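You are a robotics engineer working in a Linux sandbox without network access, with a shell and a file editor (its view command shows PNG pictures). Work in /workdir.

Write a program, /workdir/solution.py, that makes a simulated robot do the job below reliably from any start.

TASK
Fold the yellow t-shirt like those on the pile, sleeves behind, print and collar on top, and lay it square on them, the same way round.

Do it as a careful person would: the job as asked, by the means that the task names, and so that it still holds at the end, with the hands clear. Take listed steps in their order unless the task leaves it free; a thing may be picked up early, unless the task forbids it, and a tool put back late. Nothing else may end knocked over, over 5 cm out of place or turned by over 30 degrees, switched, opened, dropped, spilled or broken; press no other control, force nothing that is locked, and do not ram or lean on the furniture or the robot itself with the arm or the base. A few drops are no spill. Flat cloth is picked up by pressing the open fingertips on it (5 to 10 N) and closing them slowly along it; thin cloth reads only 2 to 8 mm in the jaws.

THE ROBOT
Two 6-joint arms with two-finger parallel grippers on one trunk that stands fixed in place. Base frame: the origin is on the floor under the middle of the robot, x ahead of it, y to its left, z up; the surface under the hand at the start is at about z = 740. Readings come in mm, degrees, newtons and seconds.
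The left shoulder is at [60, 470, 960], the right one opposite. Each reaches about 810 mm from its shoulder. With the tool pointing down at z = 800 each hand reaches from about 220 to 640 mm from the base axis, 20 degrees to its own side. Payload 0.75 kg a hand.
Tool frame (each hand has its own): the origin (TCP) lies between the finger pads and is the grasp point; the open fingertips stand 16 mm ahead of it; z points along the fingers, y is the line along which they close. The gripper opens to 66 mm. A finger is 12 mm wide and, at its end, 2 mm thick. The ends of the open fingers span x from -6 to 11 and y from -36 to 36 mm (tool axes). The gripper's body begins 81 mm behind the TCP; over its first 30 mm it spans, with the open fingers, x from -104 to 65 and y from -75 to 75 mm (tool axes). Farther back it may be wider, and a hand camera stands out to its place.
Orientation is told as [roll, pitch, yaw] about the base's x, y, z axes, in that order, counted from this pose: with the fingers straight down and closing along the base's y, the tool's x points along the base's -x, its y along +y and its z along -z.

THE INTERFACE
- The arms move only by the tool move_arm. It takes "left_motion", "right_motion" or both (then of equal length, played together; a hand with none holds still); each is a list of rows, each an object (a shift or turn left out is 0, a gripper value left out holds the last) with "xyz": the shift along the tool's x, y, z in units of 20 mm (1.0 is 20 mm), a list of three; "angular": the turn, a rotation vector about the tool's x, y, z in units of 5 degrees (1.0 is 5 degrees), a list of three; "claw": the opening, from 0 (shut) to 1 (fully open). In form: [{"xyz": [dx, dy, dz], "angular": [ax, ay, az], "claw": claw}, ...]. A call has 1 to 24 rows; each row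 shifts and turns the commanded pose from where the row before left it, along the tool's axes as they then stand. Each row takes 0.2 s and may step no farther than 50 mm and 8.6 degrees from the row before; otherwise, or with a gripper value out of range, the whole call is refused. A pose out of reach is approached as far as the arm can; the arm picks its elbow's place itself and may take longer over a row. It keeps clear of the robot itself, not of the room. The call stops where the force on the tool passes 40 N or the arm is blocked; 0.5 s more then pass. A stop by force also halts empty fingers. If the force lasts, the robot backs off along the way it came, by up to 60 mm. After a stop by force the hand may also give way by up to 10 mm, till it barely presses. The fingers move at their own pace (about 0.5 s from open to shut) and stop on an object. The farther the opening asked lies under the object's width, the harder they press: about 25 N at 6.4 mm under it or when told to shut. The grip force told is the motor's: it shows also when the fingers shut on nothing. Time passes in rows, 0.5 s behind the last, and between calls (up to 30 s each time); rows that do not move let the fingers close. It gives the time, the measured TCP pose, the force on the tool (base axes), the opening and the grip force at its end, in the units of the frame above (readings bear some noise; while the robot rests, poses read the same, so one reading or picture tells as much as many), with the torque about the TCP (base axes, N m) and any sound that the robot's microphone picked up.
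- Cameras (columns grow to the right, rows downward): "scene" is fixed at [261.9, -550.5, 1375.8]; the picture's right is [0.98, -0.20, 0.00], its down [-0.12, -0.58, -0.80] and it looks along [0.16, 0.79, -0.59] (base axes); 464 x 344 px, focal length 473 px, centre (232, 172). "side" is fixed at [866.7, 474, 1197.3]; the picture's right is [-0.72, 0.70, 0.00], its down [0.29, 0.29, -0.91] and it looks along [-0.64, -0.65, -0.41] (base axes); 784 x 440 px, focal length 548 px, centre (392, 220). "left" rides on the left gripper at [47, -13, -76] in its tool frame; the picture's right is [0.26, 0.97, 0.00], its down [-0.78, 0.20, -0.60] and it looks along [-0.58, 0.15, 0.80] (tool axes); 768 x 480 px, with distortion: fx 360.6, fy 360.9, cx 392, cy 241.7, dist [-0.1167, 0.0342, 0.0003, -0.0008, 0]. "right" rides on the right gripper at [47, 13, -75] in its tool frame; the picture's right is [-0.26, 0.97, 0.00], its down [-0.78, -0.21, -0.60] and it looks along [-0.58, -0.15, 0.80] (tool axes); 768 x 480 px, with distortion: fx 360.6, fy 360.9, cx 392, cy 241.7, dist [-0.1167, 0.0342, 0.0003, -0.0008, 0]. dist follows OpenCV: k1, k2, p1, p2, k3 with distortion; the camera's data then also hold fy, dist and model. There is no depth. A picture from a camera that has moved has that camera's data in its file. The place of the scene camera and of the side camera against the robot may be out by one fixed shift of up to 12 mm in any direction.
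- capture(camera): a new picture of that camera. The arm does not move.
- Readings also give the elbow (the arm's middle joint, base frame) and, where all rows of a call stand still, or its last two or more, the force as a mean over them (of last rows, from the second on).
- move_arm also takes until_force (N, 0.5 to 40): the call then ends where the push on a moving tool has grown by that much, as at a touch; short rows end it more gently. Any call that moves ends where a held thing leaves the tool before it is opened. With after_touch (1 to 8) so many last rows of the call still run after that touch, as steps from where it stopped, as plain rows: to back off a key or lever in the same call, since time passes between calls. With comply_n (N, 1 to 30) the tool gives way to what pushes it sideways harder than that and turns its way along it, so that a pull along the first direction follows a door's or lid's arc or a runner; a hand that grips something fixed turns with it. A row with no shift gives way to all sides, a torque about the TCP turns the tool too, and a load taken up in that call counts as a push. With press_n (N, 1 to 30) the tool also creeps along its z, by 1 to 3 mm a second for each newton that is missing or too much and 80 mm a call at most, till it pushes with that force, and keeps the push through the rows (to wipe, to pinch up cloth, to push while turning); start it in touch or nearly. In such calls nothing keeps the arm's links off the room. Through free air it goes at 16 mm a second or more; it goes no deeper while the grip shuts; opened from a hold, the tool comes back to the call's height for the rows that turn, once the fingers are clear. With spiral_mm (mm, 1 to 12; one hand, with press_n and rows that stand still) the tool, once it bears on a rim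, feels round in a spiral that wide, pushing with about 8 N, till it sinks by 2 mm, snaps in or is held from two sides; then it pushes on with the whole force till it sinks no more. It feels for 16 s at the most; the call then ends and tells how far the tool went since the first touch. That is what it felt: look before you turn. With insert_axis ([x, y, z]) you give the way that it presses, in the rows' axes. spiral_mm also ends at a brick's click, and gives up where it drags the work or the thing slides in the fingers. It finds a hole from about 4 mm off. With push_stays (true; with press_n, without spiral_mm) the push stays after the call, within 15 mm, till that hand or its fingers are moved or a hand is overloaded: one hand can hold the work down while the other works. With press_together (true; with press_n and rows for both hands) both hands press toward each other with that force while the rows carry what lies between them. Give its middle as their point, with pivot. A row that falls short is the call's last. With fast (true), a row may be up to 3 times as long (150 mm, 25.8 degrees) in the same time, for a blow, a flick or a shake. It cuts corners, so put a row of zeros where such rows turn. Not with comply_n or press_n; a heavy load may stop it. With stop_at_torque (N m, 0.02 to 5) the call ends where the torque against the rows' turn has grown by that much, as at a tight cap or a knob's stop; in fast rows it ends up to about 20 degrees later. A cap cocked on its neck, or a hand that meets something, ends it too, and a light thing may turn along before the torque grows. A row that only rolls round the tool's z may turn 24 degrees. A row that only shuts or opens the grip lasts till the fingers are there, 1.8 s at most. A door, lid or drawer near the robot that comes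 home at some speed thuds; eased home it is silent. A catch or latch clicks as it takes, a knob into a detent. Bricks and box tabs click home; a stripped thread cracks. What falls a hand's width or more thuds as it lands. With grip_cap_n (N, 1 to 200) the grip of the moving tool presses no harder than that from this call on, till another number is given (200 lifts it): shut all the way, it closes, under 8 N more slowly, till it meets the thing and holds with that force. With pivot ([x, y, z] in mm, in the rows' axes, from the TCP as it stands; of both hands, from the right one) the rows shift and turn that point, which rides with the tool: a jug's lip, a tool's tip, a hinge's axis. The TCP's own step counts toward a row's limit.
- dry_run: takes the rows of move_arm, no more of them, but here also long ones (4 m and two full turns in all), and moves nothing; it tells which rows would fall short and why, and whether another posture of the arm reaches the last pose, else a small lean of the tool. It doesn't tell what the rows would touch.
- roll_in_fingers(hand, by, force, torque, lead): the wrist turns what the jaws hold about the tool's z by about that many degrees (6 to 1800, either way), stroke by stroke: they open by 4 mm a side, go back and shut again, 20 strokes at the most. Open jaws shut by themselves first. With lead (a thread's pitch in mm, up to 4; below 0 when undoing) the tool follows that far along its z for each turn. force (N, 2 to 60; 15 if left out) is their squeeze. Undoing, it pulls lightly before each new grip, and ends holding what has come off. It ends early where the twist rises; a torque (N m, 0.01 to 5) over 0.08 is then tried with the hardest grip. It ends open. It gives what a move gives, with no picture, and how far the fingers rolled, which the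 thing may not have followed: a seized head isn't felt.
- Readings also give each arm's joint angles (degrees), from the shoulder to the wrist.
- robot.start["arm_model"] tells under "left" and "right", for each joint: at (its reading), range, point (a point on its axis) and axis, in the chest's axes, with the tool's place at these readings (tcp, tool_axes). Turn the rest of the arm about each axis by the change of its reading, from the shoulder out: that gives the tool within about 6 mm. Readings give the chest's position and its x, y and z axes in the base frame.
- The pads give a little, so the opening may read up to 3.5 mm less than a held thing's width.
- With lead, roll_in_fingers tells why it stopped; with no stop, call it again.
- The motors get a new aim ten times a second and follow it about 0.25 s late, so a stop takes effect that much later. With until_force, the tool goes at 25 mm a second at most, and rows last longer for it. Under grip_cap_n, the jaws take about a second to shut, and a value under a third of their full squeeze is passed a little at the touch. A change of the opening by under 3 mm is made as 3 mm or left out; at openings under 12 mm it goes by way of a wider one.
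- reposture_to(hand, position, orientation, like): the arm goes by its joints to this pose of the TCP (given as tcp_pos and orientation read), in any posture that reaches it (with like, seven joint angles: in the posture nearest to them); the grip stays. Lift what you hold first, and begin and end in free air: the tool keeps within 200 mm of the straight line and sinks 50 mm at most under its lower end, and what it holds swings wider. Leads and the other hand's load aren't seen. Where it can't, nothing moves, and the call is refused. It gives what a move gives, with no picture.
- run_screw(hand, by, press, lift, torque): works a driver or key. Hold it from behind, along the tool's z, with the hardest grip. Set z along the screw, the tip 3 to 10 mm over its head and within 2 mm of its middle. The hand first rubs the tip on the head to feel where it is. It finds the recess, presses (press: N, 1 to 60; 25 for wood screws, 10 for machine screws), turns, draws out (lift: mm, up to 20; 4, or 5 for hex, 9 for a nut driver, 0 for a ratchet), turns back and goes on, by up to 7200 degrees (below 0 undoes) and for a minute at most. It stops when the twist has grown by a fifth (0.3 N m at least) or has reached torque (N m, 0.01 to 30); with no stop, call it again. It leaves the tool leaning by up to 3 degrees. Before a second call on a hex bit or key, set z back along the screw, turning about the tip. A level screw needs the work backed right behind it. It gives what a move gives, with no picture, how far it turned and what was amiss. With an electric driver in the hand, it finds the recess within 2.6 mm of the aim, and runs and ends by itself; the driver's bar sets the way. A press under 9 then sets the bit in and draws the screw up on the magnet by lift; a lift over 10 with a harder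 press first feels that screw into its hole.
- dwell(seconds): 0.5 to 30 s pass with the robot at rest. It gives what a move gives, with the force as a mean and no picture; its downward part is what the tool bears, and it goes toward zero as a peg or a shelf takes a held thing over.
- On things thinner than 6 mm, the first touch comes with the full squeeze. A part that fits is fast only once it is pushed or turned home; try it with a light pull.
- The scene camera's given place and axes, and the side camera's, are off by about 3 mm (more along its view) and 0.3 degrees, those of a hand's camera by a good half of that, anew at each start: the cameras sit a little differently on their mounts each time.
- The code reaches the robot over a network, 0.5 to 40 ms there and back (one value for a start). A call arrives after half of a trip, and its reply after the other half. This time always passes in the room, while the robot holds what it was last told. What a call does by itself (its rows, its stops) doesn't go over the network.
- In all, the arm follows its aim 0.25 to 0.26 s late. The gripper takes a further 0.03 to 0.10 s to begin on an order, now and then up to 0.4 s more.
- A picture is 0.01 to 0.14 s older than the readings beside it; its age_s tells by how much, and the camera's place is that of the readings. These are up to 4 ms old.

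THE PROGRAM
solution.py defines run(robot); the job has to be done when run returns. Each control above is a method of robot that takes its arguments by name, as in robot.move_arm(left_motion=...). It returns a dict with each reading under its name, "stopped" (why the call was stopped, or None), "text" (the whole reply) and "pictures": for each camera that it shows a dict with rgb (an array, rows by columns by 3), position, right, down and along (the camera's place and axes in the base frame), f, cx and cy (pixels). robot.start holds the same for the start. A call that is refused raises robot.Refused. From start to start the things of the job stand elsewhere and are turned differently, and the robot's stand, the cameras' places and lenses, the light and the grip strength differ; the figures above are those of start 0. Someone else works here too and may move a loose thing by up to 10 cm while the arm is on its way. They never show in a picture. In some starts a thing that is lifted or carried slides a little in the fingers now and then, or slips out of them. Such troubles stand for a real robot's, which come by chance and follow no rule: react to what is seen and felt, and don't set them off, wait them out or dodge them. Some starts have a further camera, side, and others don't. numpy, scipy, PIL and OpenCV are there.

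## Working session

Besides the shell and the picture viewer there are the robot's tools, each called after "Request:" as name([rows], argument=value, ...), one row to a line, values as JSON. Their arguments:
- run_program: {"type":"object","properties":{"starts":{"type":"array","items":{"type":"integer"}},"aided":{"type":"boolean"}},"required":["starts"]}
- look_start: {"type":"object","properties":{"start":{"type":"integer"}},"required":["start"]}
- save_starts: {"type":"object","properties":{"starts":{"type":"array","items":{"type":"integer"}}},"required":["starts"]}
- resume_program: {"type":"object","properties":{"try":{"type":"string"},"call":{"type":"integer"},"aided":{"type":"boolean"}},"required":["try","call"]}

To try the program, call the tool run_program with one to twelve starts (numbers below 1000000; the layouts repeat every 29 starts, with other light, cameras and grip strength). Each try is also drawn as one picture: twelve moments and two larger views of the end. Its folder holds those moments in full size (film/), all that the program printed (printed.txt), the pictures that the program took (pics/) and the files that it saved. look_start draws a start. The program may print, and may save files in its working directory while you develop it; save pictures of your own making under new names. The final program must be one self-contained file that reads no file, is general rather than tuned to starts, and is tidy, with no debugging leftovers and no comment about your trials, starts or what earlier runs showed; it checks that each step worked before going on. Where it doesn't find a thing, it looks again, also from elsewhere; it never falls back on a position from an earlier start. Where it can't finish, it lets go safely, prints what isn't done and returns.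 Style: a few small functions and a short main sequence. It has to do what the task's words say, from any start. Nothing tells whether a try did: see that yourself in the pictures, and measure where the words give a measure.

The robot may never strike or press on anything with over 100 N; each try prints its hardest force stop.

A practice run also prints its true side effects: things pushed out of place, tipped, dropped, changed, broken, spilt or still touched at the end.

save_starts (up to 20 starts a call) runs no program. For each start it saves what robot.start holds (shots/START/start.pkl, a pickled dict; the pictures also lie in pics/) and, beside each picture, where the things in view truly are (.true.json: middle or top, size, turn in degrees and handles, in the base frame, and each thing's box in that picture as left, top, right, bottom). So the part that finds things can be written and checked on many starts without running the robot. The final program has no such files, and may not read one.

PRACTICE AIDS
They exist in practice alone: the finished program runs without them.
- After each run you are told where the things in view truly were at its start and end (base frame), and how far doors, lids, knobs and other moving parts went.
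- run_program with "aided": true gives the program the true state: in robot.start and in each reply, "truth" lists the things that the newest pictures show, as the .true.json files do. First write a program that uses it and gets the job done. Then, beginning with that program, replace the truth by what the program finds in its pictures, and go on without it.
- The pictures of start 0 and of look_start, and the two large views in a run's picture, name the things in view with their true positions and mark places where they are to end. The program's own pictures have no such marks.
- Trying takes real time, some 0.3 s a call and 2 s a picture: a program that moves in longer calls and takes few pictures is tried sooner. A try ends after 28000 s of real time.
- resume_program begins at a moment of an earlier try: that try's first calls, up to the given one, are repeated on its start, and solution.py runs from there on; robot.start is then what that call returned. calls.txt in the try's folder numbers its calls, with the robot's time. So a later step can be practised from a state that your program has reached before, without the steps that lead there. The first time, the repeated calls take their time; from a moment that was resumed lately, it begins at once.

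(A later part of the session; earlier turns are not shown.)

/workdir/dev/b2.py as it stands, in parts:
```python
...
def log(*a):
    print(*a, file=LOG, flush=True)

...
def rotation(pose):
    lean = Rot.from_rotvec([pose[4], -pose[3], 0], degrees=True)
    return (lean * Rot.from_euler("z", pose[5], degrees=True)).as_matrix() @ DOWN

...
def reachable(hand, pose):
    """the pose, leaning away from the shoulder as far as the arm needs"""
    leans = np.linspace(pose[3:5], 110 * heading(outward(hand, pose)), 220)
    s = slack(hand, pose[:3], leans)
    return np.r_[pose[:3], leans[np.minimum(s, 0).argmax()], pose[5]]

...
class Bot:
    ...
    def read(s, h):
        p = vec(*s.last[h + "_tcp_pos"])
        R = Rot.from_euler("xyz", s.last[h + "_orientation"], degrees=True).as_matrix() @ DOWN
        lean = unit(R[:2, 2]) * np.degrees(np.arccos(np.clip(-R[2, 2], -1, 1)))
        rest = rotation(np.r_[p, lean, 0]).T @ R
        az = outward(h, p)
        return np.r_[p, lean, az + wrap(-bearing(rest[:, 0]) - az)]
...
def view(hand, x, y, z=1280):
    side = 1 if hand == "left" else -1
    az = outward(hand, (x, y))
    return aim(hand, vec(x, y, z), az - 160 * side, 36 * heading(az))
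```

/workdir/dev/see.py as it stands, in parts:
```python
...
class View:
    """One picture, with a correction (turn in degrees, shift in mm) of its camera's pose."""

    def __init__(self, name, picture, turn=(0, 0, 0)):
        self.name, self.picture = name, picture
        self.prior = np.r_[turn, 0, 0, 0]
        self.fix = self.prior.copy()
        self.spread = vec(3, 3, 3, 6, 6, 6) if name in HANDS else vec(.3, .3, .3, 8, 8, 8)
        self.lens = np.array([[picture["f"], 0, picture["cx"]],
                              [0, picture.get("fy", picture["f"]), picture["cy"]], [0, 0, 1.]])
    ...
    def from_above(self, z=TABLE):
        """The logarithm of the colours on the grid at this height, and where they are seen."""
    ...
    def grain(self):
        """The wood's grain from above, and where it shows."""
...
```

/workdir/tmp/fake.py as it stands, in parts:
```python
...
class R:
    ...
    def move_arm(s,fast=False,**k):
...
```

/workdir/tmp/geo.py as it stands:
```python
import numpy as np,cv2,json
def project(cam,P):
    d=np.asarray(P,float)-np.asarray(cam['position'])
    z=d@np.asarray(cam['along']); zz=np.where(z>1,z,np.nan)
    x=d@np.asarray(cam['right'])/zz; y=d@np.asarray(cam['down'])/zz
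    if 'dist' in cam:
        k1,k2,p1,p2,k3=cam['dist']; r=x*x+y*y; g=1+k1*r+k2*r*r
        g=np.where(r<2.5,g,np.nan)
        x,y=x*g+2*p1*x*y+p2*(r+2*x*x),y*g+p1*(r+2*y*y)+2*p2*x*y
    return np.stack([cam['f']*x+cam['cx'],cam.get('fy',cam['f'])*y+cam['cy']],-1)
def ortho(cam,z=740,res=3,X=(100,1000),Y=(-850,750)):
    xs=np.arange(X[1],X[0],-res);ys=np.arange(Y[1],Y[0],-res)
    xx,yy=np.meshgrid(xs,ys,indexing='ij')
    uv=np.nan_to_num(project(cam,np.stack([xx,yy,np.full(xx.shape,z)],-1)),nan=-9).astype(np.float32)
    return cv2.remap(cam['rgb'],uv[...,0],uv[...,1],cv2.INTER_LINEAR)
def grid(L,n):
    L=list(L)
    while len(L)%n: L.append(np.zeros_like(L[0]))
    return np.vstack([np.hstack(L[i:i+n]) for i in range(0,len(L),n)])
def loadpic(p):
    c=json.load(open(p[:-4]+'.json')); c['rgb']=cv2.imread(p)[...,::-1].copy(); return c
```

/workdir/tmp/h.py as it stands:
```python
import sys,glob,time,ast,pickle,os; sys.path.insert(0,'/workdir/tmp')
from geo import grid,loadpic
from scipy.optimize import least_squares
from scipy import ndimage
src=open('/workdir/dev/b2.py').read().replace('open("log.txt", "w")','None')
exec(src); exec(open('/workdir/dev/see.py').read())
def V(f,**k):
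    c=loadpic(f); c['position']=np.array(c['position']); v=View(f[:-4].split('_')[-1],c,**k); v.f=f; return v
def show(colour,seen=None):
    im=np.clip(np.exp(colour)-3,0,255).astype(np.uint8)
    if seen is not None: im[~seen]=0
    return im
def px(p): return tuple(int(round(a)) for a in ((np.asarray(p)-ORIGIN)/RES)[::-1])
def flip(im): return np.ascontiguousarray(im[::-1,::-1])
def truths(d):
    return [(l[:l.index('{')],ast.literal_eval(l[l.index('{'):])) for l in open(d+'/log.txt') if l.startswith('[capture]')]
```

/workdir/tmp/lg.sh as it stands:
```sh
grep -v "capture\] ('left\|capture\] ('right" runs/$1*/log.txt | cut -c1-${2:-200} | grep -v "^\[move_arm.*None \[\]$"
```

```bash
cd /workdir; cat > tmp/m7.py <<'E'
import sys; sys.path.insert(0,'/workdir/tmp')
from h import *
L=[];M=[]
for f,c in [(sorted(glob.glob(f'runs/009_start{s}/pics/*right.png'))[1],c) for s,c in ((3,(426,-431)),(18,(463,-450)),(24,(432,-327)))]+[(sorted(glob.glob('runs/022_start24/pics/*left.png'))[-1],(470,0)),(sorted(glob.glob('runs/022_start24/pics/*right.png'))[-1],(446,-277))]:
    v=V(f); col,seen=v.from_above(781)
    j,i=px(c); s=np.s_[i-100:i+100,j-100:j+100]
    L.append(cv2.resize(flip(show(col,seen)[s]),None,fx=1.6,fy=1.6))
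    rb=col[...,0]-col[...,2]
    M.append(cv2.resize(flip(np.dstack([np.clip(rb*160+60,0,255).astype(np.uint8)]*3)[s]),None,fx=1.6,fy=1.6))
cv2.imwrite('tmp/a.png',grid(L+M,5)[...,::-1])
E
python3 tmp/m7.py
```

```text
(no output)
```

View /workdir/tmp/a.png

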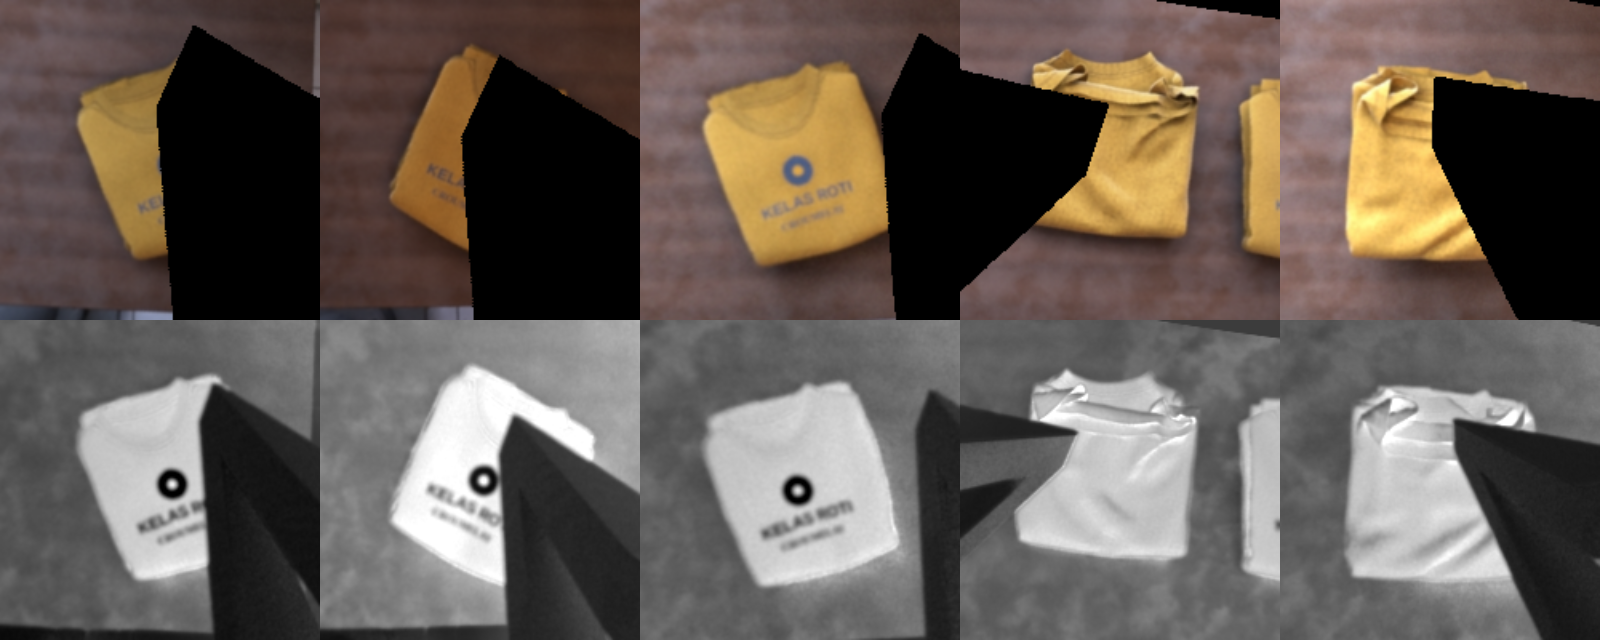

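```bash
cd /workdir; cat > tmp/m8.py <<'E'
import sys; sys.path.insert(0,'/workdir/tmp')
from h import *
CAM={'left':([47,-13,-76],[.26,.97,0],[-.78,.2,-.6],[-.58,.15,.8]),'right':([47,13,-75],[-.26,.97,0],[-.78,-.21,-.6],[-.58,-.15,.8])}
def virt(h,pose):
    pose=reachable(h,pose); R=rotation(pose); p,r,d,a=[R@np.array(x,float) for x in CAM[h]]
    pic=dict(rgb=np.zeros((480,768,3),np.uint8),position=pose[:3]+p,right=r,down=d,along=a,f=360.6,fy=360.9,cx=392,cy=241.7,dist=[-.1167,.0342,0,0,0])
    return View(h,pic),pose
L=[]
for h,x,y,z in (('left',450,430,1280),('left',450,330,1280),('left',450,100,1240),('right',430,-200,1240),('right',430,-330,1240),('right',430,-480,1240),('right',430,-620,1240),('right',560,-480,1240)):
    v,pose=virt(h,view(h,x,y,z)); seen=v.from_above()[1]
    im=np.dstack([seen*200]*3).astype(np.uint8)
    for X in range(200,900,100): cv2.line(im,px((X,-780)),px((X,660)),(0,120,0))
    for Y in range(-700,700,100): cv2.line(im,px((120,Y)),px((940,Y)),(0,120,0) if Y else (255,0,0))
    cv2.circle(im,px((x,y)),5,(0,0,255),-1); cv2.circle(im,px(v.picture['position'][:2]),5,(255,0,255),-1)
    im=cv2.resize(flip(im),None,fx=.55,fy=.55,interpolation=cv2.INTER_AREA); cv2.putText(im,f'{h} {x},{y},{z}',(3,12),0,.45,(255,255,0)); L.append(im)
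    print(h,pose,v.picture['position'],v.picture['along']*100)
cv2.imwrite('tmp/a.png',grid(L,4)[...,::-1])
E
python3 tmp/m8.py
```

```text
left [ 450.   430.  1280.    35.8   -3.7 -165.9] [ 440.4  459.4 1364.8] [  3.6 -34.5 -93.7]
left [ 450.   330.  1280.    33.9  -12.2 -179.7] [ 447.8  360.9 1364.8] [ -4.8 -34.3 -93.7]
left [ 450.   100.  1240.    29.3  -27.8 -203.5] [ 455.7  133.6 1323.6] [-13.  -34.4 -92.9]
right [ 430.  -200.  1240.    29.1   21.2  196.1] [ 437.  -229.9 1324. ] [-14.3  31.6 -93.7]
right [ 430.  -330.  1240.    33.7   12.7  180.7] [ 428.8 -360.7 1324. ] [ -5.4  34.2 -93.7]
right [ 430.  -480.  1240.    36.    -1.   158.5] [ 417.3 -508.  1324. ] [  8.   33.7 -93.7]
right [ 430.  -620.  1240.    33.4  -13.5  137.9] [ 408.3 -641.7 1324. ] [ 19.3  28.8 -93.7]
right [ 560.  -480.  1240.    36.    -0.7  158.9] [ 547.5 -508.  1324. ] [  7.8  33.8 -93.7]
```

View /workdir/tmp/a.png

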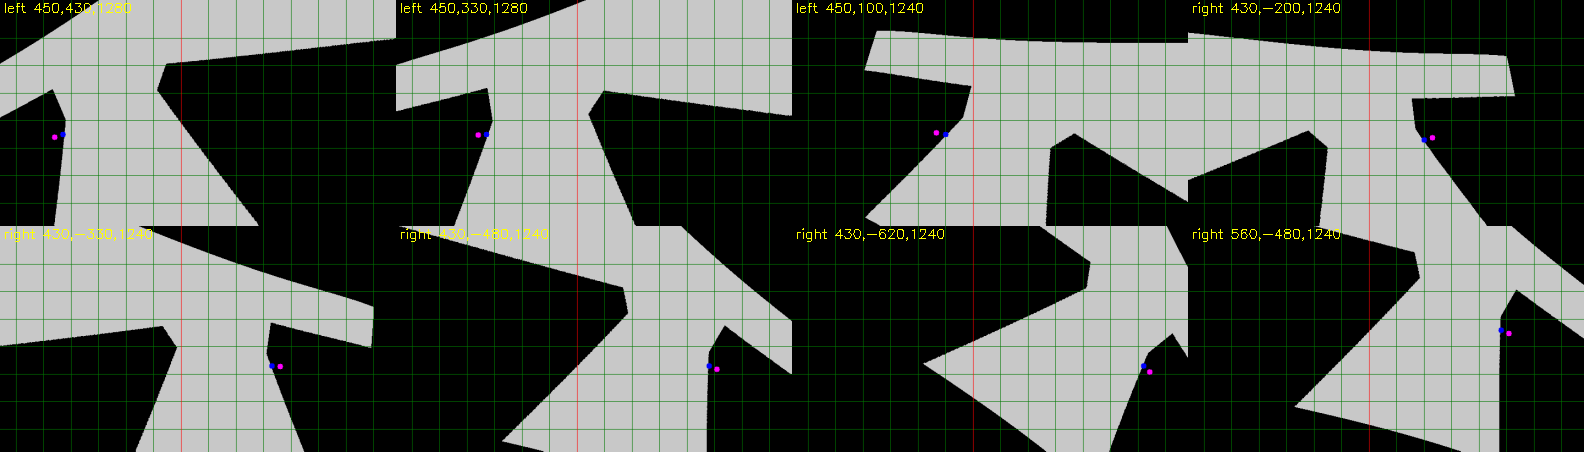

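```bash
cd /workdir; mkdir -p src; cat > src/a_move.py <<'E'
"""Folds the t-shirt like those on the pile and lays it on them.

Places on the table are complex numbers x + iy (mm), angles are degrees, heights count from the table's top.
A pose is [x, y, z, lean towards x, lean towards y, yaw]; the fingers close across the yaw.
"""
from typing import NamedTuple

import cv2
import numpy as np
from scipy import ndimage
from scipy.optimize import least_squares
from scipy.spatial.transform import Rotation

TABLE = 740.0
HANDS = ("left", "right")
SHOULDER = {"left": np.array([60., 470, 960]), "right": np.array([60., -470, 960])}
DOWN = np.diag([-1., 1, -1])


class Setback(Exception):
    """A step did not work."""


def check(condition, complaint):
    if not condition:
        raise Setback(complaint)


def heading(angle):
    return np.exp(1j * np.radians(angle))


def bearing(z):
    return np.angle(z, deg=True)


def unit(z):
    return z / (abs(z) + 1e-9)


def wrap(angle, period=360):
    return (angle + period / 2) % period - period / 2


def flat(points):
    return points[..., 0] + 1j * points[..., 1]


class Frame(NamedTuple):
    """A place and a direction on the table."""
    origin: complex
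    axis: complex

    def world(self, z):
        return self.origin + self.axis * z

    def local(self, z):
        return (z - self.origin) / self.axis


# ---------------------------------------------------------------- moving

def pose(place, height, yaw, lean=0j):
    return np.array([place.real, place.imag, TABLE + height, lean.real, lean.imag, yaw])


def raised(p, by):
    return p + [0, 0, by, 0, 0, 0]


def rotation(p):
    lean = Rotation.from_rotvec([p[4], -p[3], 0], degrees=True)
    return (lean * Rotation.from_euler("z", p[5], degrees=True)).as_matrix() @ DOWN


def outward(hand, place):
    return bearing(place - flat(SHOULDER[hand]))


def slack(hand, position, leans):
    """How far inside the arm's range the tool is at this position, for each of these leans."""
    leans = np.radians(np.atleast_2d(leans))
    tilt = np.linalg.norm(leans, axis=1)
    tool = np.c_[leans * np.sinc(tilt / np.pi)[:, None], -np.cos(tilt)]
    wrist = position - 200 * tool - SHOULDER[hand]
    radius, span = abs(flat(wrist)), np.linalg.norm(wrist, axis=1)
    slope, bend = np.arctan2(radius, wrist[:, 2]), np.arccos(np.minimum(span / 606, 1))
    forearm = np.c_[wrist[:, :2] * (np.sin(slope + bend) / radius)[:, None], np.cos(slope + bend)]
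    pitch = np.degrees(np.arccos(np.clip((forearm * tool).sum(1), -1, 1)))
    return np.min([595 - span, 2 * (78.8 - np.degrees(slope - bend)), 2 * (120 - pitch)], axis=0)


def reachable(hand, p):
    """The pose, leaning away from the shoulder as far as the arm needs."""
    most = 110 * heading(outward(hand, flat(p)))
    leans = np.linspace(p[3:5], (most.real, most.imag), 220)
    return np.r_[p[:3], leans[np.minimum(slack(hand, p[:3], leans), 0).argmax()], p[5]]


def touching(hand, place, yaw, tilt=0, top=0):
    """The pose with both fingertips on a surface round this place, tilted as far as the arm needs."""
    for tilt in np.arange(tilt, 47.):
        p = pose(place, top, yaw, tilt * heading(yaw))
        axes = rotation(p)
        p[:2] -= 16 * axes[:2, 2]
        p[2] -= min((axes @ [x, 0, 16])[2] for x in (-6, 11))
        if slack(hand, p[:3], p[3:5])[0] >= 0:
            break
    return p


def closing(hand, place, along, top=0):
    """The touching pose that closes as nearly along this direction as the arm can."""
    out = outward(hand, place)
    bias = -25 if hand == "left" else 25
    off = wrap(bearing(along) + 90 - out - bias, 180) + bias
    for cut in range(0, 120, 5):
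        p = touching(hand, place, out + np.sign(off) * max(abs(off) - cut, 0), top=top)
        if slack(hand, p[:3], p[3:5])[0] >= 0:
            return p
    raise Setback(f"the {hand} hand does not reach the cloth")


def viewpoint(hand, place, height=520):
    """A pose whose camera sees this place from above, between the open fingers."""
    side = 1 if hand == "left" else -1
    at = place + 175j * side
    out = outward(hand, at)
    return pose(at, height, out - 160 * side, 36 * heading(out))


class Arms:
    """Moves the hands along lists of poses."""

    def __init__(self, robot):
        self.robot, self.reply = robot, robot.start
        self.goal = {hand: self.measured(hand) for hand in HANDS}
        self.sent = dict(self.goal)

    def measured(self, hand):
        position = np.array(self.reply[hand + "_tcp_pos"], float)
        axes = Rotation.from_euler("xyz", self.reply[hand + "_orientation"], degrees=True).as_matrix() @ DOWN
        lean = unit(flat(axes[:, 2])) * np.degrees(np.arccos(np.clip(-axes[2, 2], -1, 1)))
        p = np.r_[position, lean.real, lean.imag, 0]
        out = outward(hand, flat(p))
        p[5] = out + wrap(-bearing(flat((rotation(p).T @ axes)[:, 0])) - out)
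        return p

    def rows(self, legs, step, turn):
        """Equally many rows for each hand, from the first pose of its leg to the second."""
        paths = {hand: np.array([self.sent[hand], *(reachable(hand, p) for p in np.linspace(*leg, 13)[1:])])
                 for hand, leg in legs.items()}
        cost = np.zeros(12)
        for path in paths.values():
            turns = Rotation.from_matrix([rotation(p).T @ rotation(q) for p, q in zip(path, path[1:])])
            shifts = np.linalg.norm(np.diff(path[:, :3], axis=0), axis=1)
            cost = np.max([cost, shifts / step, np.degrees(turns.magnitude()) / turn], axis=0)
        time = np.r_[0, np.cumsum(cost + 1e-6)]
        ticks = np.linspace(0, time[-1], int(time[-1]) + 2)
        rows = {}
        for hand, path in paths.items():
            self.goal[hand], self.sent[hand] = legs[hand][1], path[-1]
            path = np.array([np.interp(ticks, time, column) for column in path.T]).T
            rows[hand] = [{"xyz": list(rotation(p).T @ (q - p)[:3] / 20),
                           "angular": list(Rotation.from_matrix(rotation(p).T @ rotation(q)).as_rotvec(True) / 5)}
                          for p, q in zip(path, path[1:])]
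        return rows

    def call(self, rows, **options):
        self.reply = self.robot.move_arm(**{hand + "_motion": rows[hand] for hand in rows}, **options)
        if self.reply["stopped"] or "out of reach" in self.reply["text"]:
            for hand in rows:
                self.goal[hand] = self.sent[hand] = self.measured(hand)
            raise Setback(self.reply["stopped"] or "a pose was out of reach")

    def go(self, paths, step=48, turn=8, opening=None, **options):
        """paths gives each moving hand a pose or a list of poses; step may be a list, one for each leg."""
        paths = {hand: np.atleast_2d(path) for hand, path in paths.items()}
        rows = {hand: [] for hand in paths}
        for i, size in enumerate(np.broadcast_to(step, max(map(len, paths.values())))):
            legs = {hand: (self.goal[hand], path[min(i, len(path) - 1)]) for hand, path in paths.items()}
            for hand, leg in self.rows(legs, size, turn).items():
                rows[hand] += leg if opening is None else [dict(row, claw=opening / 66) for row in leg]
        for i in range(0, max(map(len, rows.values())), 24):
            self.call({hand: rows[hand][i:i + 24] for hand in rows}, **options)

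    def swift(self, paths, opening=66):
        self.go(paths, step=90, turn=22, opening=opening, fast=True)

    def grip(self, hands, opening, **options):
        self.call({hand: [{"claw": opening / 66}] for hand in hands}, **options)

    def holds(self, hand):
        return 1 < self.reply[hand + "_gripper_width"] < 22

E
cat > src/b_see.py <<'E'

# ---------------------------------------------------------------- seeing

CELL, CORNER, SHAPE = 2.0, 120 - 780j, (410, 720)
GRID = CORNER + CELL * flat(np.stack(np.indices(SHAPE), -1))
FINGERS = ([(0, 120), (300, 108), (300, 180), (140, 480), (0, 480)],
           [(480, 200), (508, 165), (768, 285), (768, 480), (525, 480)])


def blur(image, sigma):
    return cv2.GaussianBlur(image.astype(np.float32), (0, 0), sigma)


def morph(mask, kind, radius):
    disc = cv2.getStructuringElement(cv2.MORPH_ELLIPSE, (2 * int(radius / CELL) + 1,) * 2)
    return cv2.morphologyEx(mask.astype(np.uint8), kind, disc) > 0


def patches(mask, least=5000):
    """The connected parts of a mask with more than this area, the largest first."""
    _, labels, stats, _ = cv2.connectedComponentsWithStats(mask.astype(np.uint8))
    areas = stats[1:, cv2.CC_STAT_AREA] * CELL ** 2
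    return [labels == i + 1 for i in np.argsort(-areas) if areas[i] > least]


class View:
    """One picture, with a correction (turn in degrees, shift in mm) of its camera's pose."""

    def __init__(self, name, picture, fix=(0,) * 6):
        self.picture, self.fix = picture, np.array(fix, float)
        self.doubt = np.repeat((3, 6) if name in HANDS else (.3, 8), 3)
        free = np.ones(picture["rgb"].shape[:2], np.uint8)
        for finger in map(np.array, FINGERS if name in HANDS else ()):
            if name == "right":
                finger[:, 0] = np.where(finger[:, 0] < 768, 784 - finger[:, 0], 0)
            cv2.fillPoly(free, [finger], 0)
        self.layers = np.dstack([np.log(blur(picture["rgb"], .7) + 3), free]).astype(np.float32)

    def camera(self, fix):
        axes = np.array([self.picture[key] for key in ("right", "down", "along")], float)
        return self.picture["position"] + fix[3:], cv2.Rodrigues(np.radians(fix[:3]))[0].T @ axes

    def rays(self, places, height=0):
        position, axes = self.camera(self.fix)
        return (np.stack([places.real, places.imag, np.full(places.shape, TABLE + height)], -1) - position) @ axes.T

    def hits(self, rays, fix):
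        position, axes = self.camera(fix)
        rays = rays @ axes
        return flat(position) + flat(rays) * (TABLE - position[2]) / rays[:, 2]

    def from_above(self, height=0):
        """On the grid at this height: the logarithm of the colours, how steeply they are seen, and where wood is."""
        p, rays = self.picture, self.rays(GRID, height)
        k1, k2 = p.get("dist", (0, 0))[:2]
        u = rays[..., :2] / np.maximum(rays[..., 2:], 1)
        r = np.minimum((u ** 2).sum(-1, keepdims=True), 3)
        u = u * (1 + k1 * r + k2 * r * r) * (p["f"], p.get("fy", p["f"])) + (p["cx"], p["cy"])
        top = cv2.remap(self.layers, np.clip(u, -9, 9999).astype(np.float32), None, cv2.INTER_LINEAR)
        steep = (p["position"][2] - TABLE - height) / np.linalg.norm(rays, axis=-1)
        steep *= (top[..., 3] > .99) & (steep > .33)
        red, yellow = top[..., 0] - top[..., 1], top[..., 1] - top[..., 2]
        wood = (steep > 0) & (top[..., 1] > 3.2) & (red > .08) & (yellow < .36) & (yellow < red)
        return top[..., :3], steep, wood

    def read_grain(self):
        colour, _, wood = self.from_above()
        self.wood = mask = morph(wood, cv2.MORPH_ERODE, 6).astype(np.float32)

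        def mean(image, sigma):
            return blur(image * mask, sigma) / (blur(mask, sigma) + 1e-4)

        bands = [mean(c, 1.5) - mean(c, 7) for c in (colour[..., 0] - colour[..., 2], colour.mean(-1))]
        self.grain = np.dstack([band * mask / (np.sqrt(mean(band ** 2, 14)) + 1e-3) for band in bands])


def grain_matches(a, b, reach, half=22):
    """Pairs of places at which two views show the same patch of the wood's grain."""
    size = 2 * half + 1
    cover = [cv2.blur(view.wood, (size, size), borderType=cv2.BORDER_CONSTANT) for view in (a, b)]
    pairs = []
    for i, j in np.argwhere(((cover[0] > .85) & (cover[1] > .6))[half:-half:18, half:-half:18]) * 18:
        i0, j0 = max(i - reach, 0), max(j - reach, 0)
        patch = a.grain[i:i + size, j:j + size]
        score = cv2.matchTemplate(b.grain[i0:i + size + reach, j0:j + size + reach], patch, cv2.TM_CCORR)
        u, v = np.unravel_index(score.argmax(), score.shape)
        if score[u, v] > .42 * patch.size and 0 < u < score.shape[0] - 1 and 0 < v < score.shape[1] - 1:
            pairs.append([GRID[i + half, j + half], GRID[i0 + u + half, j0 + v + half]])
    return np.array(pairs)


def register(views, known=()):
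    """Corrects the views' poses until they agree on the grain, with each other and with the known ones."""
    everyone = [*views, *known]
    for reach, tolerance in (40, 10), (12, 3), (5, 2):
        for view in views:
            view.read_grain()
        links = [(i, j, a.rays(pairs[:, 0]), b.rays(pairs[:, 1]))
                 for i, a in enumerate(views) for j, b in enumerate(everyone) if j > i
                 for pairs in [grain_matches(a, b, reach)] if len(pairs) >= 4]

        def misfit(x):
            fixes = [*x.reshape(-1, 6), *(view.fix for view in known)]
            out = [fix / view.doubt for fix, view in zip(fixes, views)]
            for i, j, a, b in links:
                gap = (everyone[i].hits(a, fixes[i]) - everyone[j].hits(b, fixes[j])) / tolerance
                size = abs(gap) ** 2 + 1e-9
                out.append((.5 * gap * np.sqrt(np.log1p(size) / size)).view(float))
            return np.concatenate(out)

        best = least_squares(misfit, np.ravel([view.fix for view in views]), max_nfev=20).x
        for view, fix in zip(views, best.reshape(-1, 6)):
            view.fix = fix


class Top:
    """Where the views together show wood, yellow cloth and its print, seen from above."""

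    def __init__(self, views, height=4, left_edge=np.inf):
        self.cloth, self.wood = np.zeros((2, *SHAPE), bool)
        self.ink, best = np.zeros((2, *SHAPE))
        for view in views:
            colour, steep, wood = view.from_above(height)
            if not wood.any():
                continue
            _, green, blue = np.moveaxis(colour - np.median(colour[wood], axis=0), -1, 0)
            yellow = (steep > 0) & (green - blue > .34) & (green > np.where(GRID.imag < left_edge, -1, .1))
            cloth = ndimage.binary_fill_holes(morph(morph(yellow, cv2.MORPH_OPEN, 2), cv2.MORPH_CLOSE, 4))
            inside = morph(cloth & (steep > 0), cv2.MORPH_ERODE, 10)
            warmth = colour[..., 0] - colour[..., 2]
            plain = cv2.medianBlur(np.clip(warmth * 150, 0, 255).astype(np.uint8), 31) / 150
            clear = cv2.distanceTransform((steep > 0).astype(np.uint8), cv2.DIST_L2, 3).clip(max=8)
            merit = clear * steep ** 2 * np.where(morph(cloth | wood, cv2.MORPH_CLOSE, 8), 1, .01)
            use = merit > best
            best[use], self.cloth[use], self.wood[use] = merit[use], cloth[use], wood[use]
            self.ink[use] = (inside * np.maximum(plain - warmth - .08, 0))[use]

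    def left_edge(self):
        """The y at which the table ends on the left."""
        across = morph(self.wood, cv2.MORPH_OPEN, 10)[(GRID[:, 0].real > 450) & (GRID[:, 0].real < 780)].mean(0)
        return GRID[0].imag[across > .3].max()

    def logo(self, mask):
        """The frame of the print on this cloth (in its ring, towards the collar), or None."""
        ink = self.ink * mask
        dense = blur(ink, 5)
        if dense.max() < .2:
            return None
        ring = GRID.flat[dense.argmax()]
        for _ in range(3):
            ring = np.average(GRID, weights=ink * (abs(GRID - ring) < 26))
        text = ink * (abs(GRID - ring) > 30) * (abs(GRID - ring) < 95)
        if text.sum() < 10:
            return None
        return Frame(ring, unit(ring - np.average(GRID, weights=text)))


def resampled(line, step=4):
    length = np.r_[0, np.cumsum(abs(np.diff(line)))]
    return np.interp(np.arange(0, length[-1], step), length, line)


def outline(mask):
    """Points round the mask, clockwise and 4 mm apart."""
    contours = cv2.findContours(mask.astype(np.uint8), cv2.RETR_EXTERNAL, cv2.CHAIN_APPROX_NONE)[0]
    line = CORNER + CELL * flat(max(contours, key=len)[:, 0, ::-1])
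    line = ndimage.gaussian_filter1d(line, 2, mode="wrap")
    return resampled(line if (line.conj() * np.roll(line, 1)).imag.sum() > 0 else line[::-1])


class Box(NamedTuple):
    """A rectangle of cloth; its frame lies in its middle."""
    frame: Frame
    length: float
    width: float
    bulge: float


def box(mask, axis):
    """The rectangle whose sides follow the mask's edges, with its length roughly along this axis."""
    line = outline(mask)
    edges = np.roll(line, 10) - line
    for _ in range(4):
        off = wrap(bearing(edges / axis), 90)
        axis = axis * heading(np.average(off, weights=1 / (1 + (off / 12) ** 4)))
    z = line / axis
    middle = complex(z.real.max() + z.real.min(), z.imag.max() + z.imag.min()) / 2
    z = z - middle
    ends, sides = z.real[abs(z.imag) < .75 * z.imag.max()], z.imag[abs(z.real) < .7 * z.real.max()]
    low, high = (complex(*(sign * np.percentile(sign * v[sign * v > 0], 70) for v in (ends, sides))) for sign in (-1, 1))
    size, z = high - low, z - (high + low) / 2
    bulge = np.maximum(abs(z.real) - size.real / 2, abs(z.imag) - size.imag / 2).max()
    return Box(Frame((middle + (high + low) / 2) * axis, axis), size.real, size.imag, bulge)


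# The flat shirt's outline from the collar over one shoulder: real parts count towards the hem, imaginary ones sideways.
COLLAR = [-53j, 14 - 30j, 19, 14 + 30j, 53j, 42 + 146j]
SLEEVE = [108 + 268j, 205 + 218j]


def matches(line, corners):
    """For each point of the outline: the frame that fits these corners to it from there on, and the misfit."""
    model = resampled(np.array(corners))
    runs = line[(np.arange(len(line))[:, None] + np.arange(len(model))) % len(line)]
    axes = unit(runs @ (model - model.mean()).conj())
    origins = runs.mean(1) - axes * model.mean()
    return origins, axes, np.sqrt((abs(origins[:, None] + axes[:, None] * model - runs) ** 2).mean(1))


def collar(line):
    """The shirt's frame at its collar, and the outline from there on over the shoulder that lies free."""
    rough = matches(line, COLLAR + SLEEVE)[2]
    origins, axes, fine = matches(line, COLLAR)
    i = (rough + 2 * fine).argmin()
    return Frame(origins[i], axes[i]), np.roll(line, -i), rough[i], fine[i]

E
cat > tmp/h2.py <<'E'
import sys,glob,time,ast,pickle,os; sys.path.insert(0,'/workdir/tmp')
from geo import grid,loadpic
for f in ('a_move','b_see'): exec(open(f'/workdir/src/{f}.py').read())
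np.set_printoptions(suppress=True,precision=1,linewidth=200)
def V(f,**k):
    c=loadpic(f); c['position']=np.array(c['position']); v=View(f[:-4].split('_')[-1],c,**k); v.f=f; return v
def px(p): z=(p-CORNER)/CELL; return int(round(z.imag)),int(round(z.real))
def flip(im): return np.ascontiguousarray(im[::-1,::-1])
def mosaic(views,height=4):
    im=np.zeros((*SHAPE,3),np.uint8); best=np.zeros(SHAPE)
    for v in views:
        c,steep,_=v.from_above(height); u=steep>best; best[u]=steep[u]; im[u]=np.clip(np.exp(c[u])-3,0,255)
    return im
def draw(im,pts,col,closed=False): cv2.polylines(im,[np.array([px(p) for p in pts])],closed,col,1)
def drawbox(im,b,col): draw(im,[b.frame.world(complex(a*b.length/2,c*b.width/2)) for a,c in ((1,1),(1,-1),(-1,-1),(-1,1))],col,True)
def pics(d,cam): return sorted(glob.glob(f'{d}/pics/*{cam}.png'))
def before(d,cam,f): return [g for g in pics(d,cam) if g<f][-1]
def truths(d):
    return [(l[:l.index('{')],ast.literal_eval(l[l.index('{'):])) for l in open(d+'/log.txt') if l.startswith('[capture]')]
E
cat > tmp/t1.py <<'E'
import sys; sys.path.insert(0,'/workdir/tmp')
from h2 import *
out={}
for s in (3,5,6,7,9,10,11,14,18,21,24,28):
    d=f'runs/009_start{s}'; Ls,Rs=pics(d,'left'),pics(d,'right')
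    t=time.time()
    known=[V(pics(d,'scene')[0])]+([V(pics(d,'side')[0])] if s%2 else [])+[V(Ls[1]),V(Rs[1])]
    register(known); t0=time.time()-t
    stages=[[known[-2],known[-1],known[0]]]
    for li,ri in ((2,None),(3,3),(4,4),(5,5),(6,6)):
        if li>=len(Ls): break
        t=time.time()
        vs=[V(Ls[li],fix=known[-2].fix)]+([V(Rs[ri])] if ri and ri<len(Rs) else [])
        register(vs,known); t1=time.time()-t
        stages.append(vs+[V(before(d,'scene',Ls[li]),fix=known[0].fix)])
    out[s]=[[(v.f,v.fix) for v in vs] for vs in stages]
    print(s,round(t0,1),round(t1,1),[v.fix for v in known],flush=True)
pickle.dump(out,open('tmp/reg9.pkl','wb'))
E
python3 tmp/t1.py 2>&1 | sed 's/array//g' | cut -c1-220
```

```text
3 2.5 1.8 [([-0.2,  0.1, -0.1,  1.5,  2.2, -3.2]), ([-0.1,  0.1,  0.1, -3.3, -1.7, -2.3]), ([-0. ,  1.1,  0.3,  0.8,  0.5,  1.3]), ([-1.6, -2. , -1.5,  0.2, -0.8, -1. ])]
5 2.2 2.8 [([-0.1, -0. ,  0.1,  1.1, -1.9, -3.4]), ([-0.1, -0.1,  0.1, -1.4,  2.7, -3. ]), ([-2.1,  1.3, -0.6, -0.3, -0.4, -0.5]), ([-1.6,  0.8, -0.1,  0.4, -0. ,  0.4])]
6 1.2 0.7 [([-0.1, -0.1,  0. , -1.5, -2.2, -3.4]), ([ 0.3, -2.6,  4.8, -0.8, -0.1,  3.2]), ([-1.7, -1. , -1.9,  1.6,  1.4, -0.3])]
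7 2.0 2.1 [([-0.1, -0. , -0.1,  1.5, -2.2, -4. ]), ([-0. ,  0. ,  0.1, -0.9, -1.6, -0. ]), ([-2. ,  1.6, -2.2, -0.1,  2.9, -2.1]), ([ 0.3,  0.3, -0.8, -0.3, -0.8,  0.5])]
9 2.2 2.3 [([-0.3, -0. , -0. ,  5.3,  0.5, -6.6]), ([ 0. , -0. ,  0.2, -0.4, -1.6, -3.3]), ([-0.6,  2.9, -1.9, -1. ,  0.4, -1.7]), ([ 2.6,  1.9, -2.1, -1.7,  0.2,  3.2])]
10 1.3 1.7 [([-0.2,  0.1, -0.2,  3.1,  0.4, -5.5]), ([-0.5,  2.6, -0.4,  0.7,  0.2,  0.1]), ([ 1.4, -2.5, -1.2, -2.4, -0.4,  1.2])]
11 2.0 1.7 [([ 0. , -0. ,  0.1, -2.9,  0.2, -3. ]), ([-0.1,  0.1, -0. ,  0.8,  2. , -1.9]), ([ 1.6, -0.1, -1.2, -1. , -0.5,  4.4]), ([-1.7, -1.1,  1.6,  2.2, -0.7, -2.5])]
14 1.3 2.4 [([-0.1, -0. ,  0. ,  4.9,  0.1, -4.5]), ([-0.5,  2.5,  0.1, -2.4, -0.8,  2.9]), ([-0.5,  1.8, -2.4, -0.3,  0.8, -0.8])]
18 1.3 1.4 [([-0. ,  0. ,  0. , -2.4,  4.2, -6.6]), ([ 0.6, -1.4,  2.1, -0. , -1.9,  6.2]), ([-0.4, -1.2,  1.2,  1.4, -0.4, -0.4])]
21 2.2 2.6 [([-0. , -0. , -0.1,  2.3, -1.3,  0.7]), ([-0. ,  0.1, -0. ,  0.3, -2.4, -0.3]), ([ 1.5, -3.1, -1.4,  0.2,  1.4,  0.3]), ([ 0.2, -1. ,  0.1, -1.6,  0.7, -0.9])]
24 1.3 1.7 [([ 0. ,  0.1,  0. , -1.6,  2.7, -2.4]), ([ 0.5,  0.5,  0.5, -1.6, -0.9,  3.3]), ([ 1. , -0.7,  2.7,  2.5, -0.6, -2. ])]
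28 1.2 1.5 [([-0.2,  0. , -0. ,  2.2, -0.5, -5.4]), ([ 1.1, -3.6,  2. , -1.3,  0.2,  1.9]), ([1.5, 0.7, 1.4, 0.1, 0.1, 0.1])]
```

```bash
cd /workdir; cat > tmp/t2.py <<'E'
import sys; sys.path.insert(0,'/workdir/tmp')
from h2 import *
R=pickle.load(open('tmp/reg9.pkl','rb')); L=[]
stages=[int(a) for a in sys.argv[1].split(',')]
for s in ([int(a) for a in sys.argv[3:]] or R):
    edge=Top([V(f,fix=x) for f,x in R[s][0]]).left_edge()
    for k in stages:
        vs=[V(f,fix=x) for f,x in R[s][k]]
        t=time.time(); top=Top(vs,left_edge=edge); t=time.time()-t
        im=mosaic(vs)
        m=[p for p in patches(top.cloth&(GRID.imag>-260)) ][0]
        line=outline(m); draw(im,line,(0,255,0),True)
        F,line,r,f=collar(line); draw(im,F.world(np.array(COLLAR+SLEEVE)),(255,0,0))
        draw(im,[F.world(0),F.world(470)],(255,0,255))
        draw(im,[complex(120,edge),complex(900,edge)],(0,255,255))
        im[(top.ink*m)>.08]=(0,0,255)
        im=flip(im)[70:390,50:470].copy()
        cv2.putText(im,f'{s}:{k} r{r:.0f} f{f:.1f} ink{(top.ink*m).sum():.0f} {t:.1f}s',(3,12),0,.45,(255,255,255)); L.append(im)
cv2.imwrite('tmp/a.png',grid(L,int(sys.argv[2]))[...,::-1])
E
python3 tmp/t2.py 1,2 4
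```

```text
(no output)
```

View /workdir/tmp/a.png

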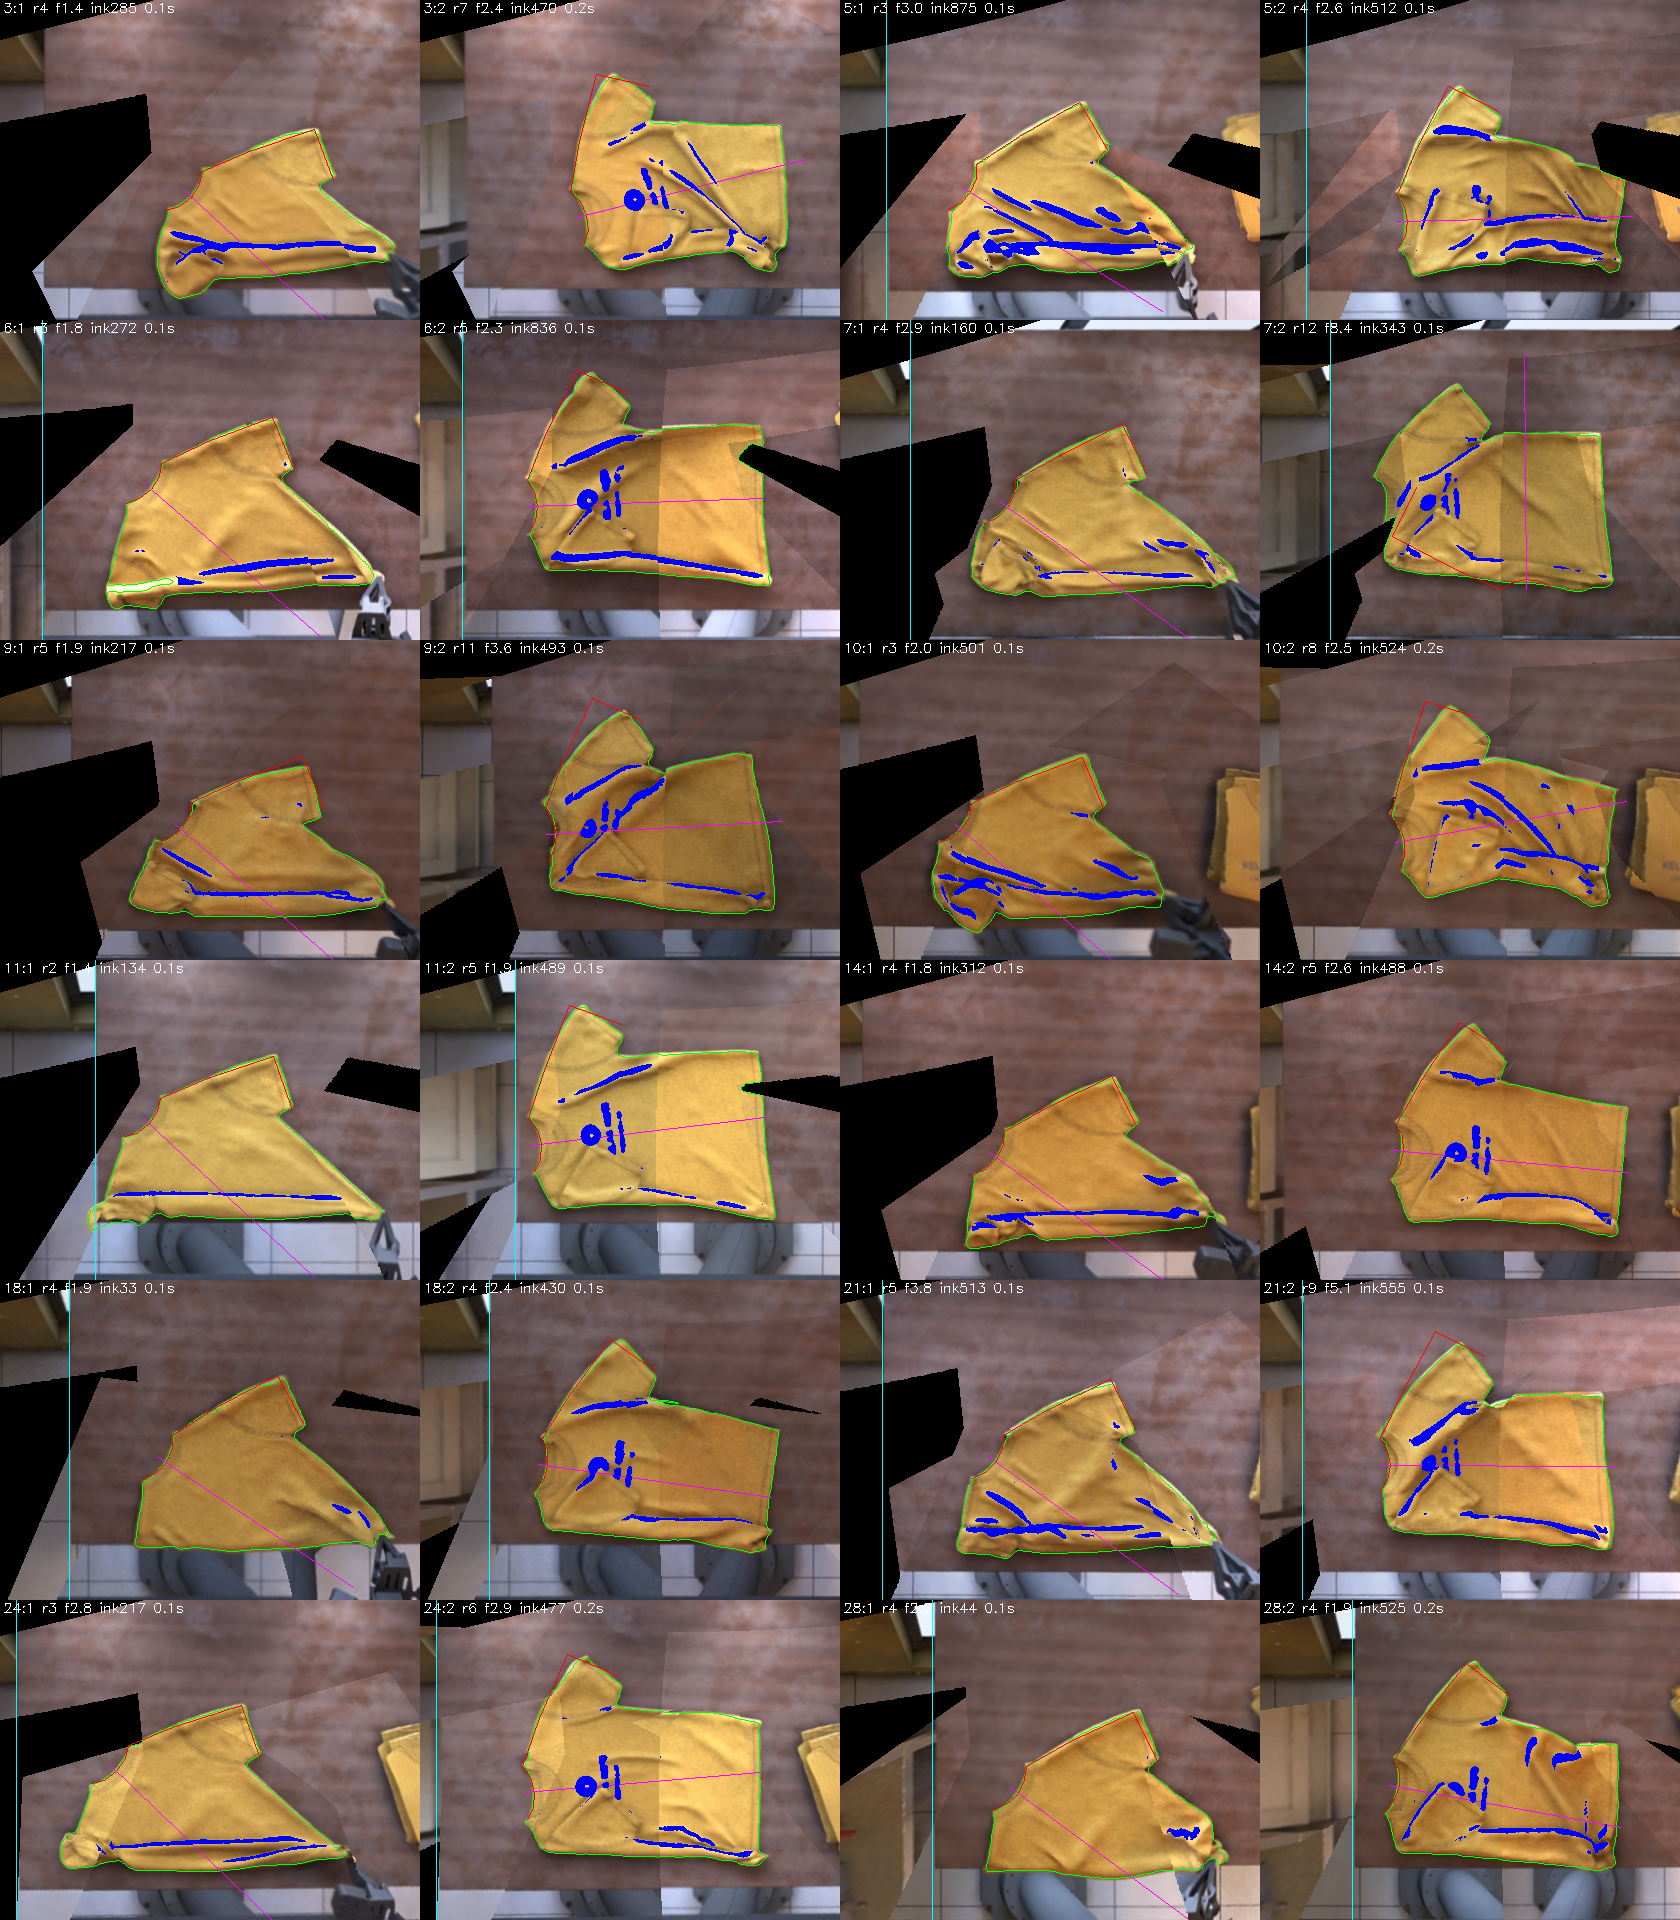

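```bash
cd /workdir; python3 - <<'E'
p='src/b_see.py'; s=open(p).read()
a=s.index('class Top:'); b=s.index('    def logo(')
s=s[:a]+'''def below_median(image, radius=30):
    """By how much each cell lies under the median of its surroundings."""
    return cv2.medianBlur(np.clip(image * 100 + 100, 0, 255).astype(np.uint8), int(radius / CELL) * 2 + 1) / 100 - 1 - image


class Top:
    """Where the views together show wood, yellow cloth and its print, seen from above."""

    def __init__(self, views, height=4, left_edge=np.inf):
        yellow, self.wood, self.seen = np.zeros((3, *SHAPE), bool)
        ink, best = np.zeros((2, *SHAPE))
        for view in views:
            colour, steep, wood = view.from_above(height)
            if not wood.any():
                continue
            red, green, blue = np.moveaxis(colour - np.median(colour[wood], axis=0), -1, 0)
            cloth = (steep > 0) & (green - blue > .34) & (green > np.where(GRID.imag < left_edge, -1, .1))
            clear = cv2.distanceTransform((steep > 0).astype(np.uint8), cv2.DIST_L2, 3).clip(max=8)
            merit = clear * steep ** 2 * np.where(morph(cloth | wood, cv2.MORPH_CLOSE, 24), 1, .01)
            use = merit > best
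            best[use], yellow[use], self.wood[use], self.seen[use] = merit[use], cloth[use], wood[use], True
            ink[use] = np.minimum(below_median(red - blue), 1.5 * below_median(red))[use]
        yellow = morph(yellow, cv2.MORPH_OPEN, 2)
        self.cloth = ndimage.binary_fill_holes(yellow | morph(yellow, cv2.MORPH_CLOSE, 14) & ~self.wood)
        self.ink = np.maximum(ink - .07, 0) * morph(self.cloth, cv2.MORPH_ERODE, 10)

    def left_edge(self):
        """The y at which the table ends on the left."""
        rows = (GRID[:, 0].real > 300) & (GRID[:, 0].real < 780)
        share = self.wood[rows].sum(0) / ((self.seen & ~self.cloth)[rows].sum(0) + 1)
        beyond = (GRID[0].imag > 0) & (share < .75)
        return GRID[0].imag[beyond].min(initial=GRID.imag.max())

'''+s[b:]
open(p,'w').write(s)
p='tmp/t2.py'; s=open(p).read()
s=s.replace("        draw(im,[complex(120","""        if k>=4: b=box(m,1j); drawbox(im,b,(255,255,255)); print(s,k,np.round(b.frame.origin),round(bearing(b.frame.axis)),np.round(b[1:]))
        if k==3:
            z=F.local(line); near=line[(z.real>60)&(z.real<440)&(z.imag<0)]; print(s,'near',np.percentile(F.origin.real-near.real,[0,50,100]), 'collar',np.round(F.origin),'hem y',round(line.imag.min()))
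        lg=top.logo(m)
        if lg: draw(im,[lg.world(0),lg.world(150)],(255,255,255))
        draw(im,[complex(120""").replace("(top.ink*m)>.08","(top.ink*m)>.04")
open(p,'w').write(s)
E
python3 tmp/t2.py 2,3,4 3 6 7 10 11 14 24 28; python3 -c "
import cv2; a=cv2.imread('/workdir/tmp/a.png'); cv2.imwrite('/workdir/tmp/a.png',cv2.resize(a,None,fx=.8,fy=.8,interpolation=cv2.INTER_AREA))"
```

```text
6 near [101.  105.2 107.2] collar (423+409j) hem y -84
6 4 (415+162j) 88 [477. 189.  10.]
7 near [ 27.4  87.6 117.5] collar (430+406j) hem y -85
7 4 (420+163j) 82 [454. 155.  26.]
10 near [ 95.7 100.6 114.6] collar (430+423j) hem y -58
10 4 (438+183j) 88 [457. 218.  55.]
11 near [82.6 89.1 95. ] collar (419+381j) hem y -78
11 4 (438+147j) 91 [446. 201.  15.]
14 near [80.3 84.1 98.2] collar (412+415j) hem y -71
14 4 (428+170j) 90 [469. 181.  14.]
24 near [ 89.3  91.3 100.8] collar (411+422j) hem y -64
24 4 (425+179j) 91 [474. 203.   6.]
28 near [ 16.4  74.1 102.2] collar (401+382j) hem y -78
28 4 (421+155j) 89 [452. 191.  14.]
```

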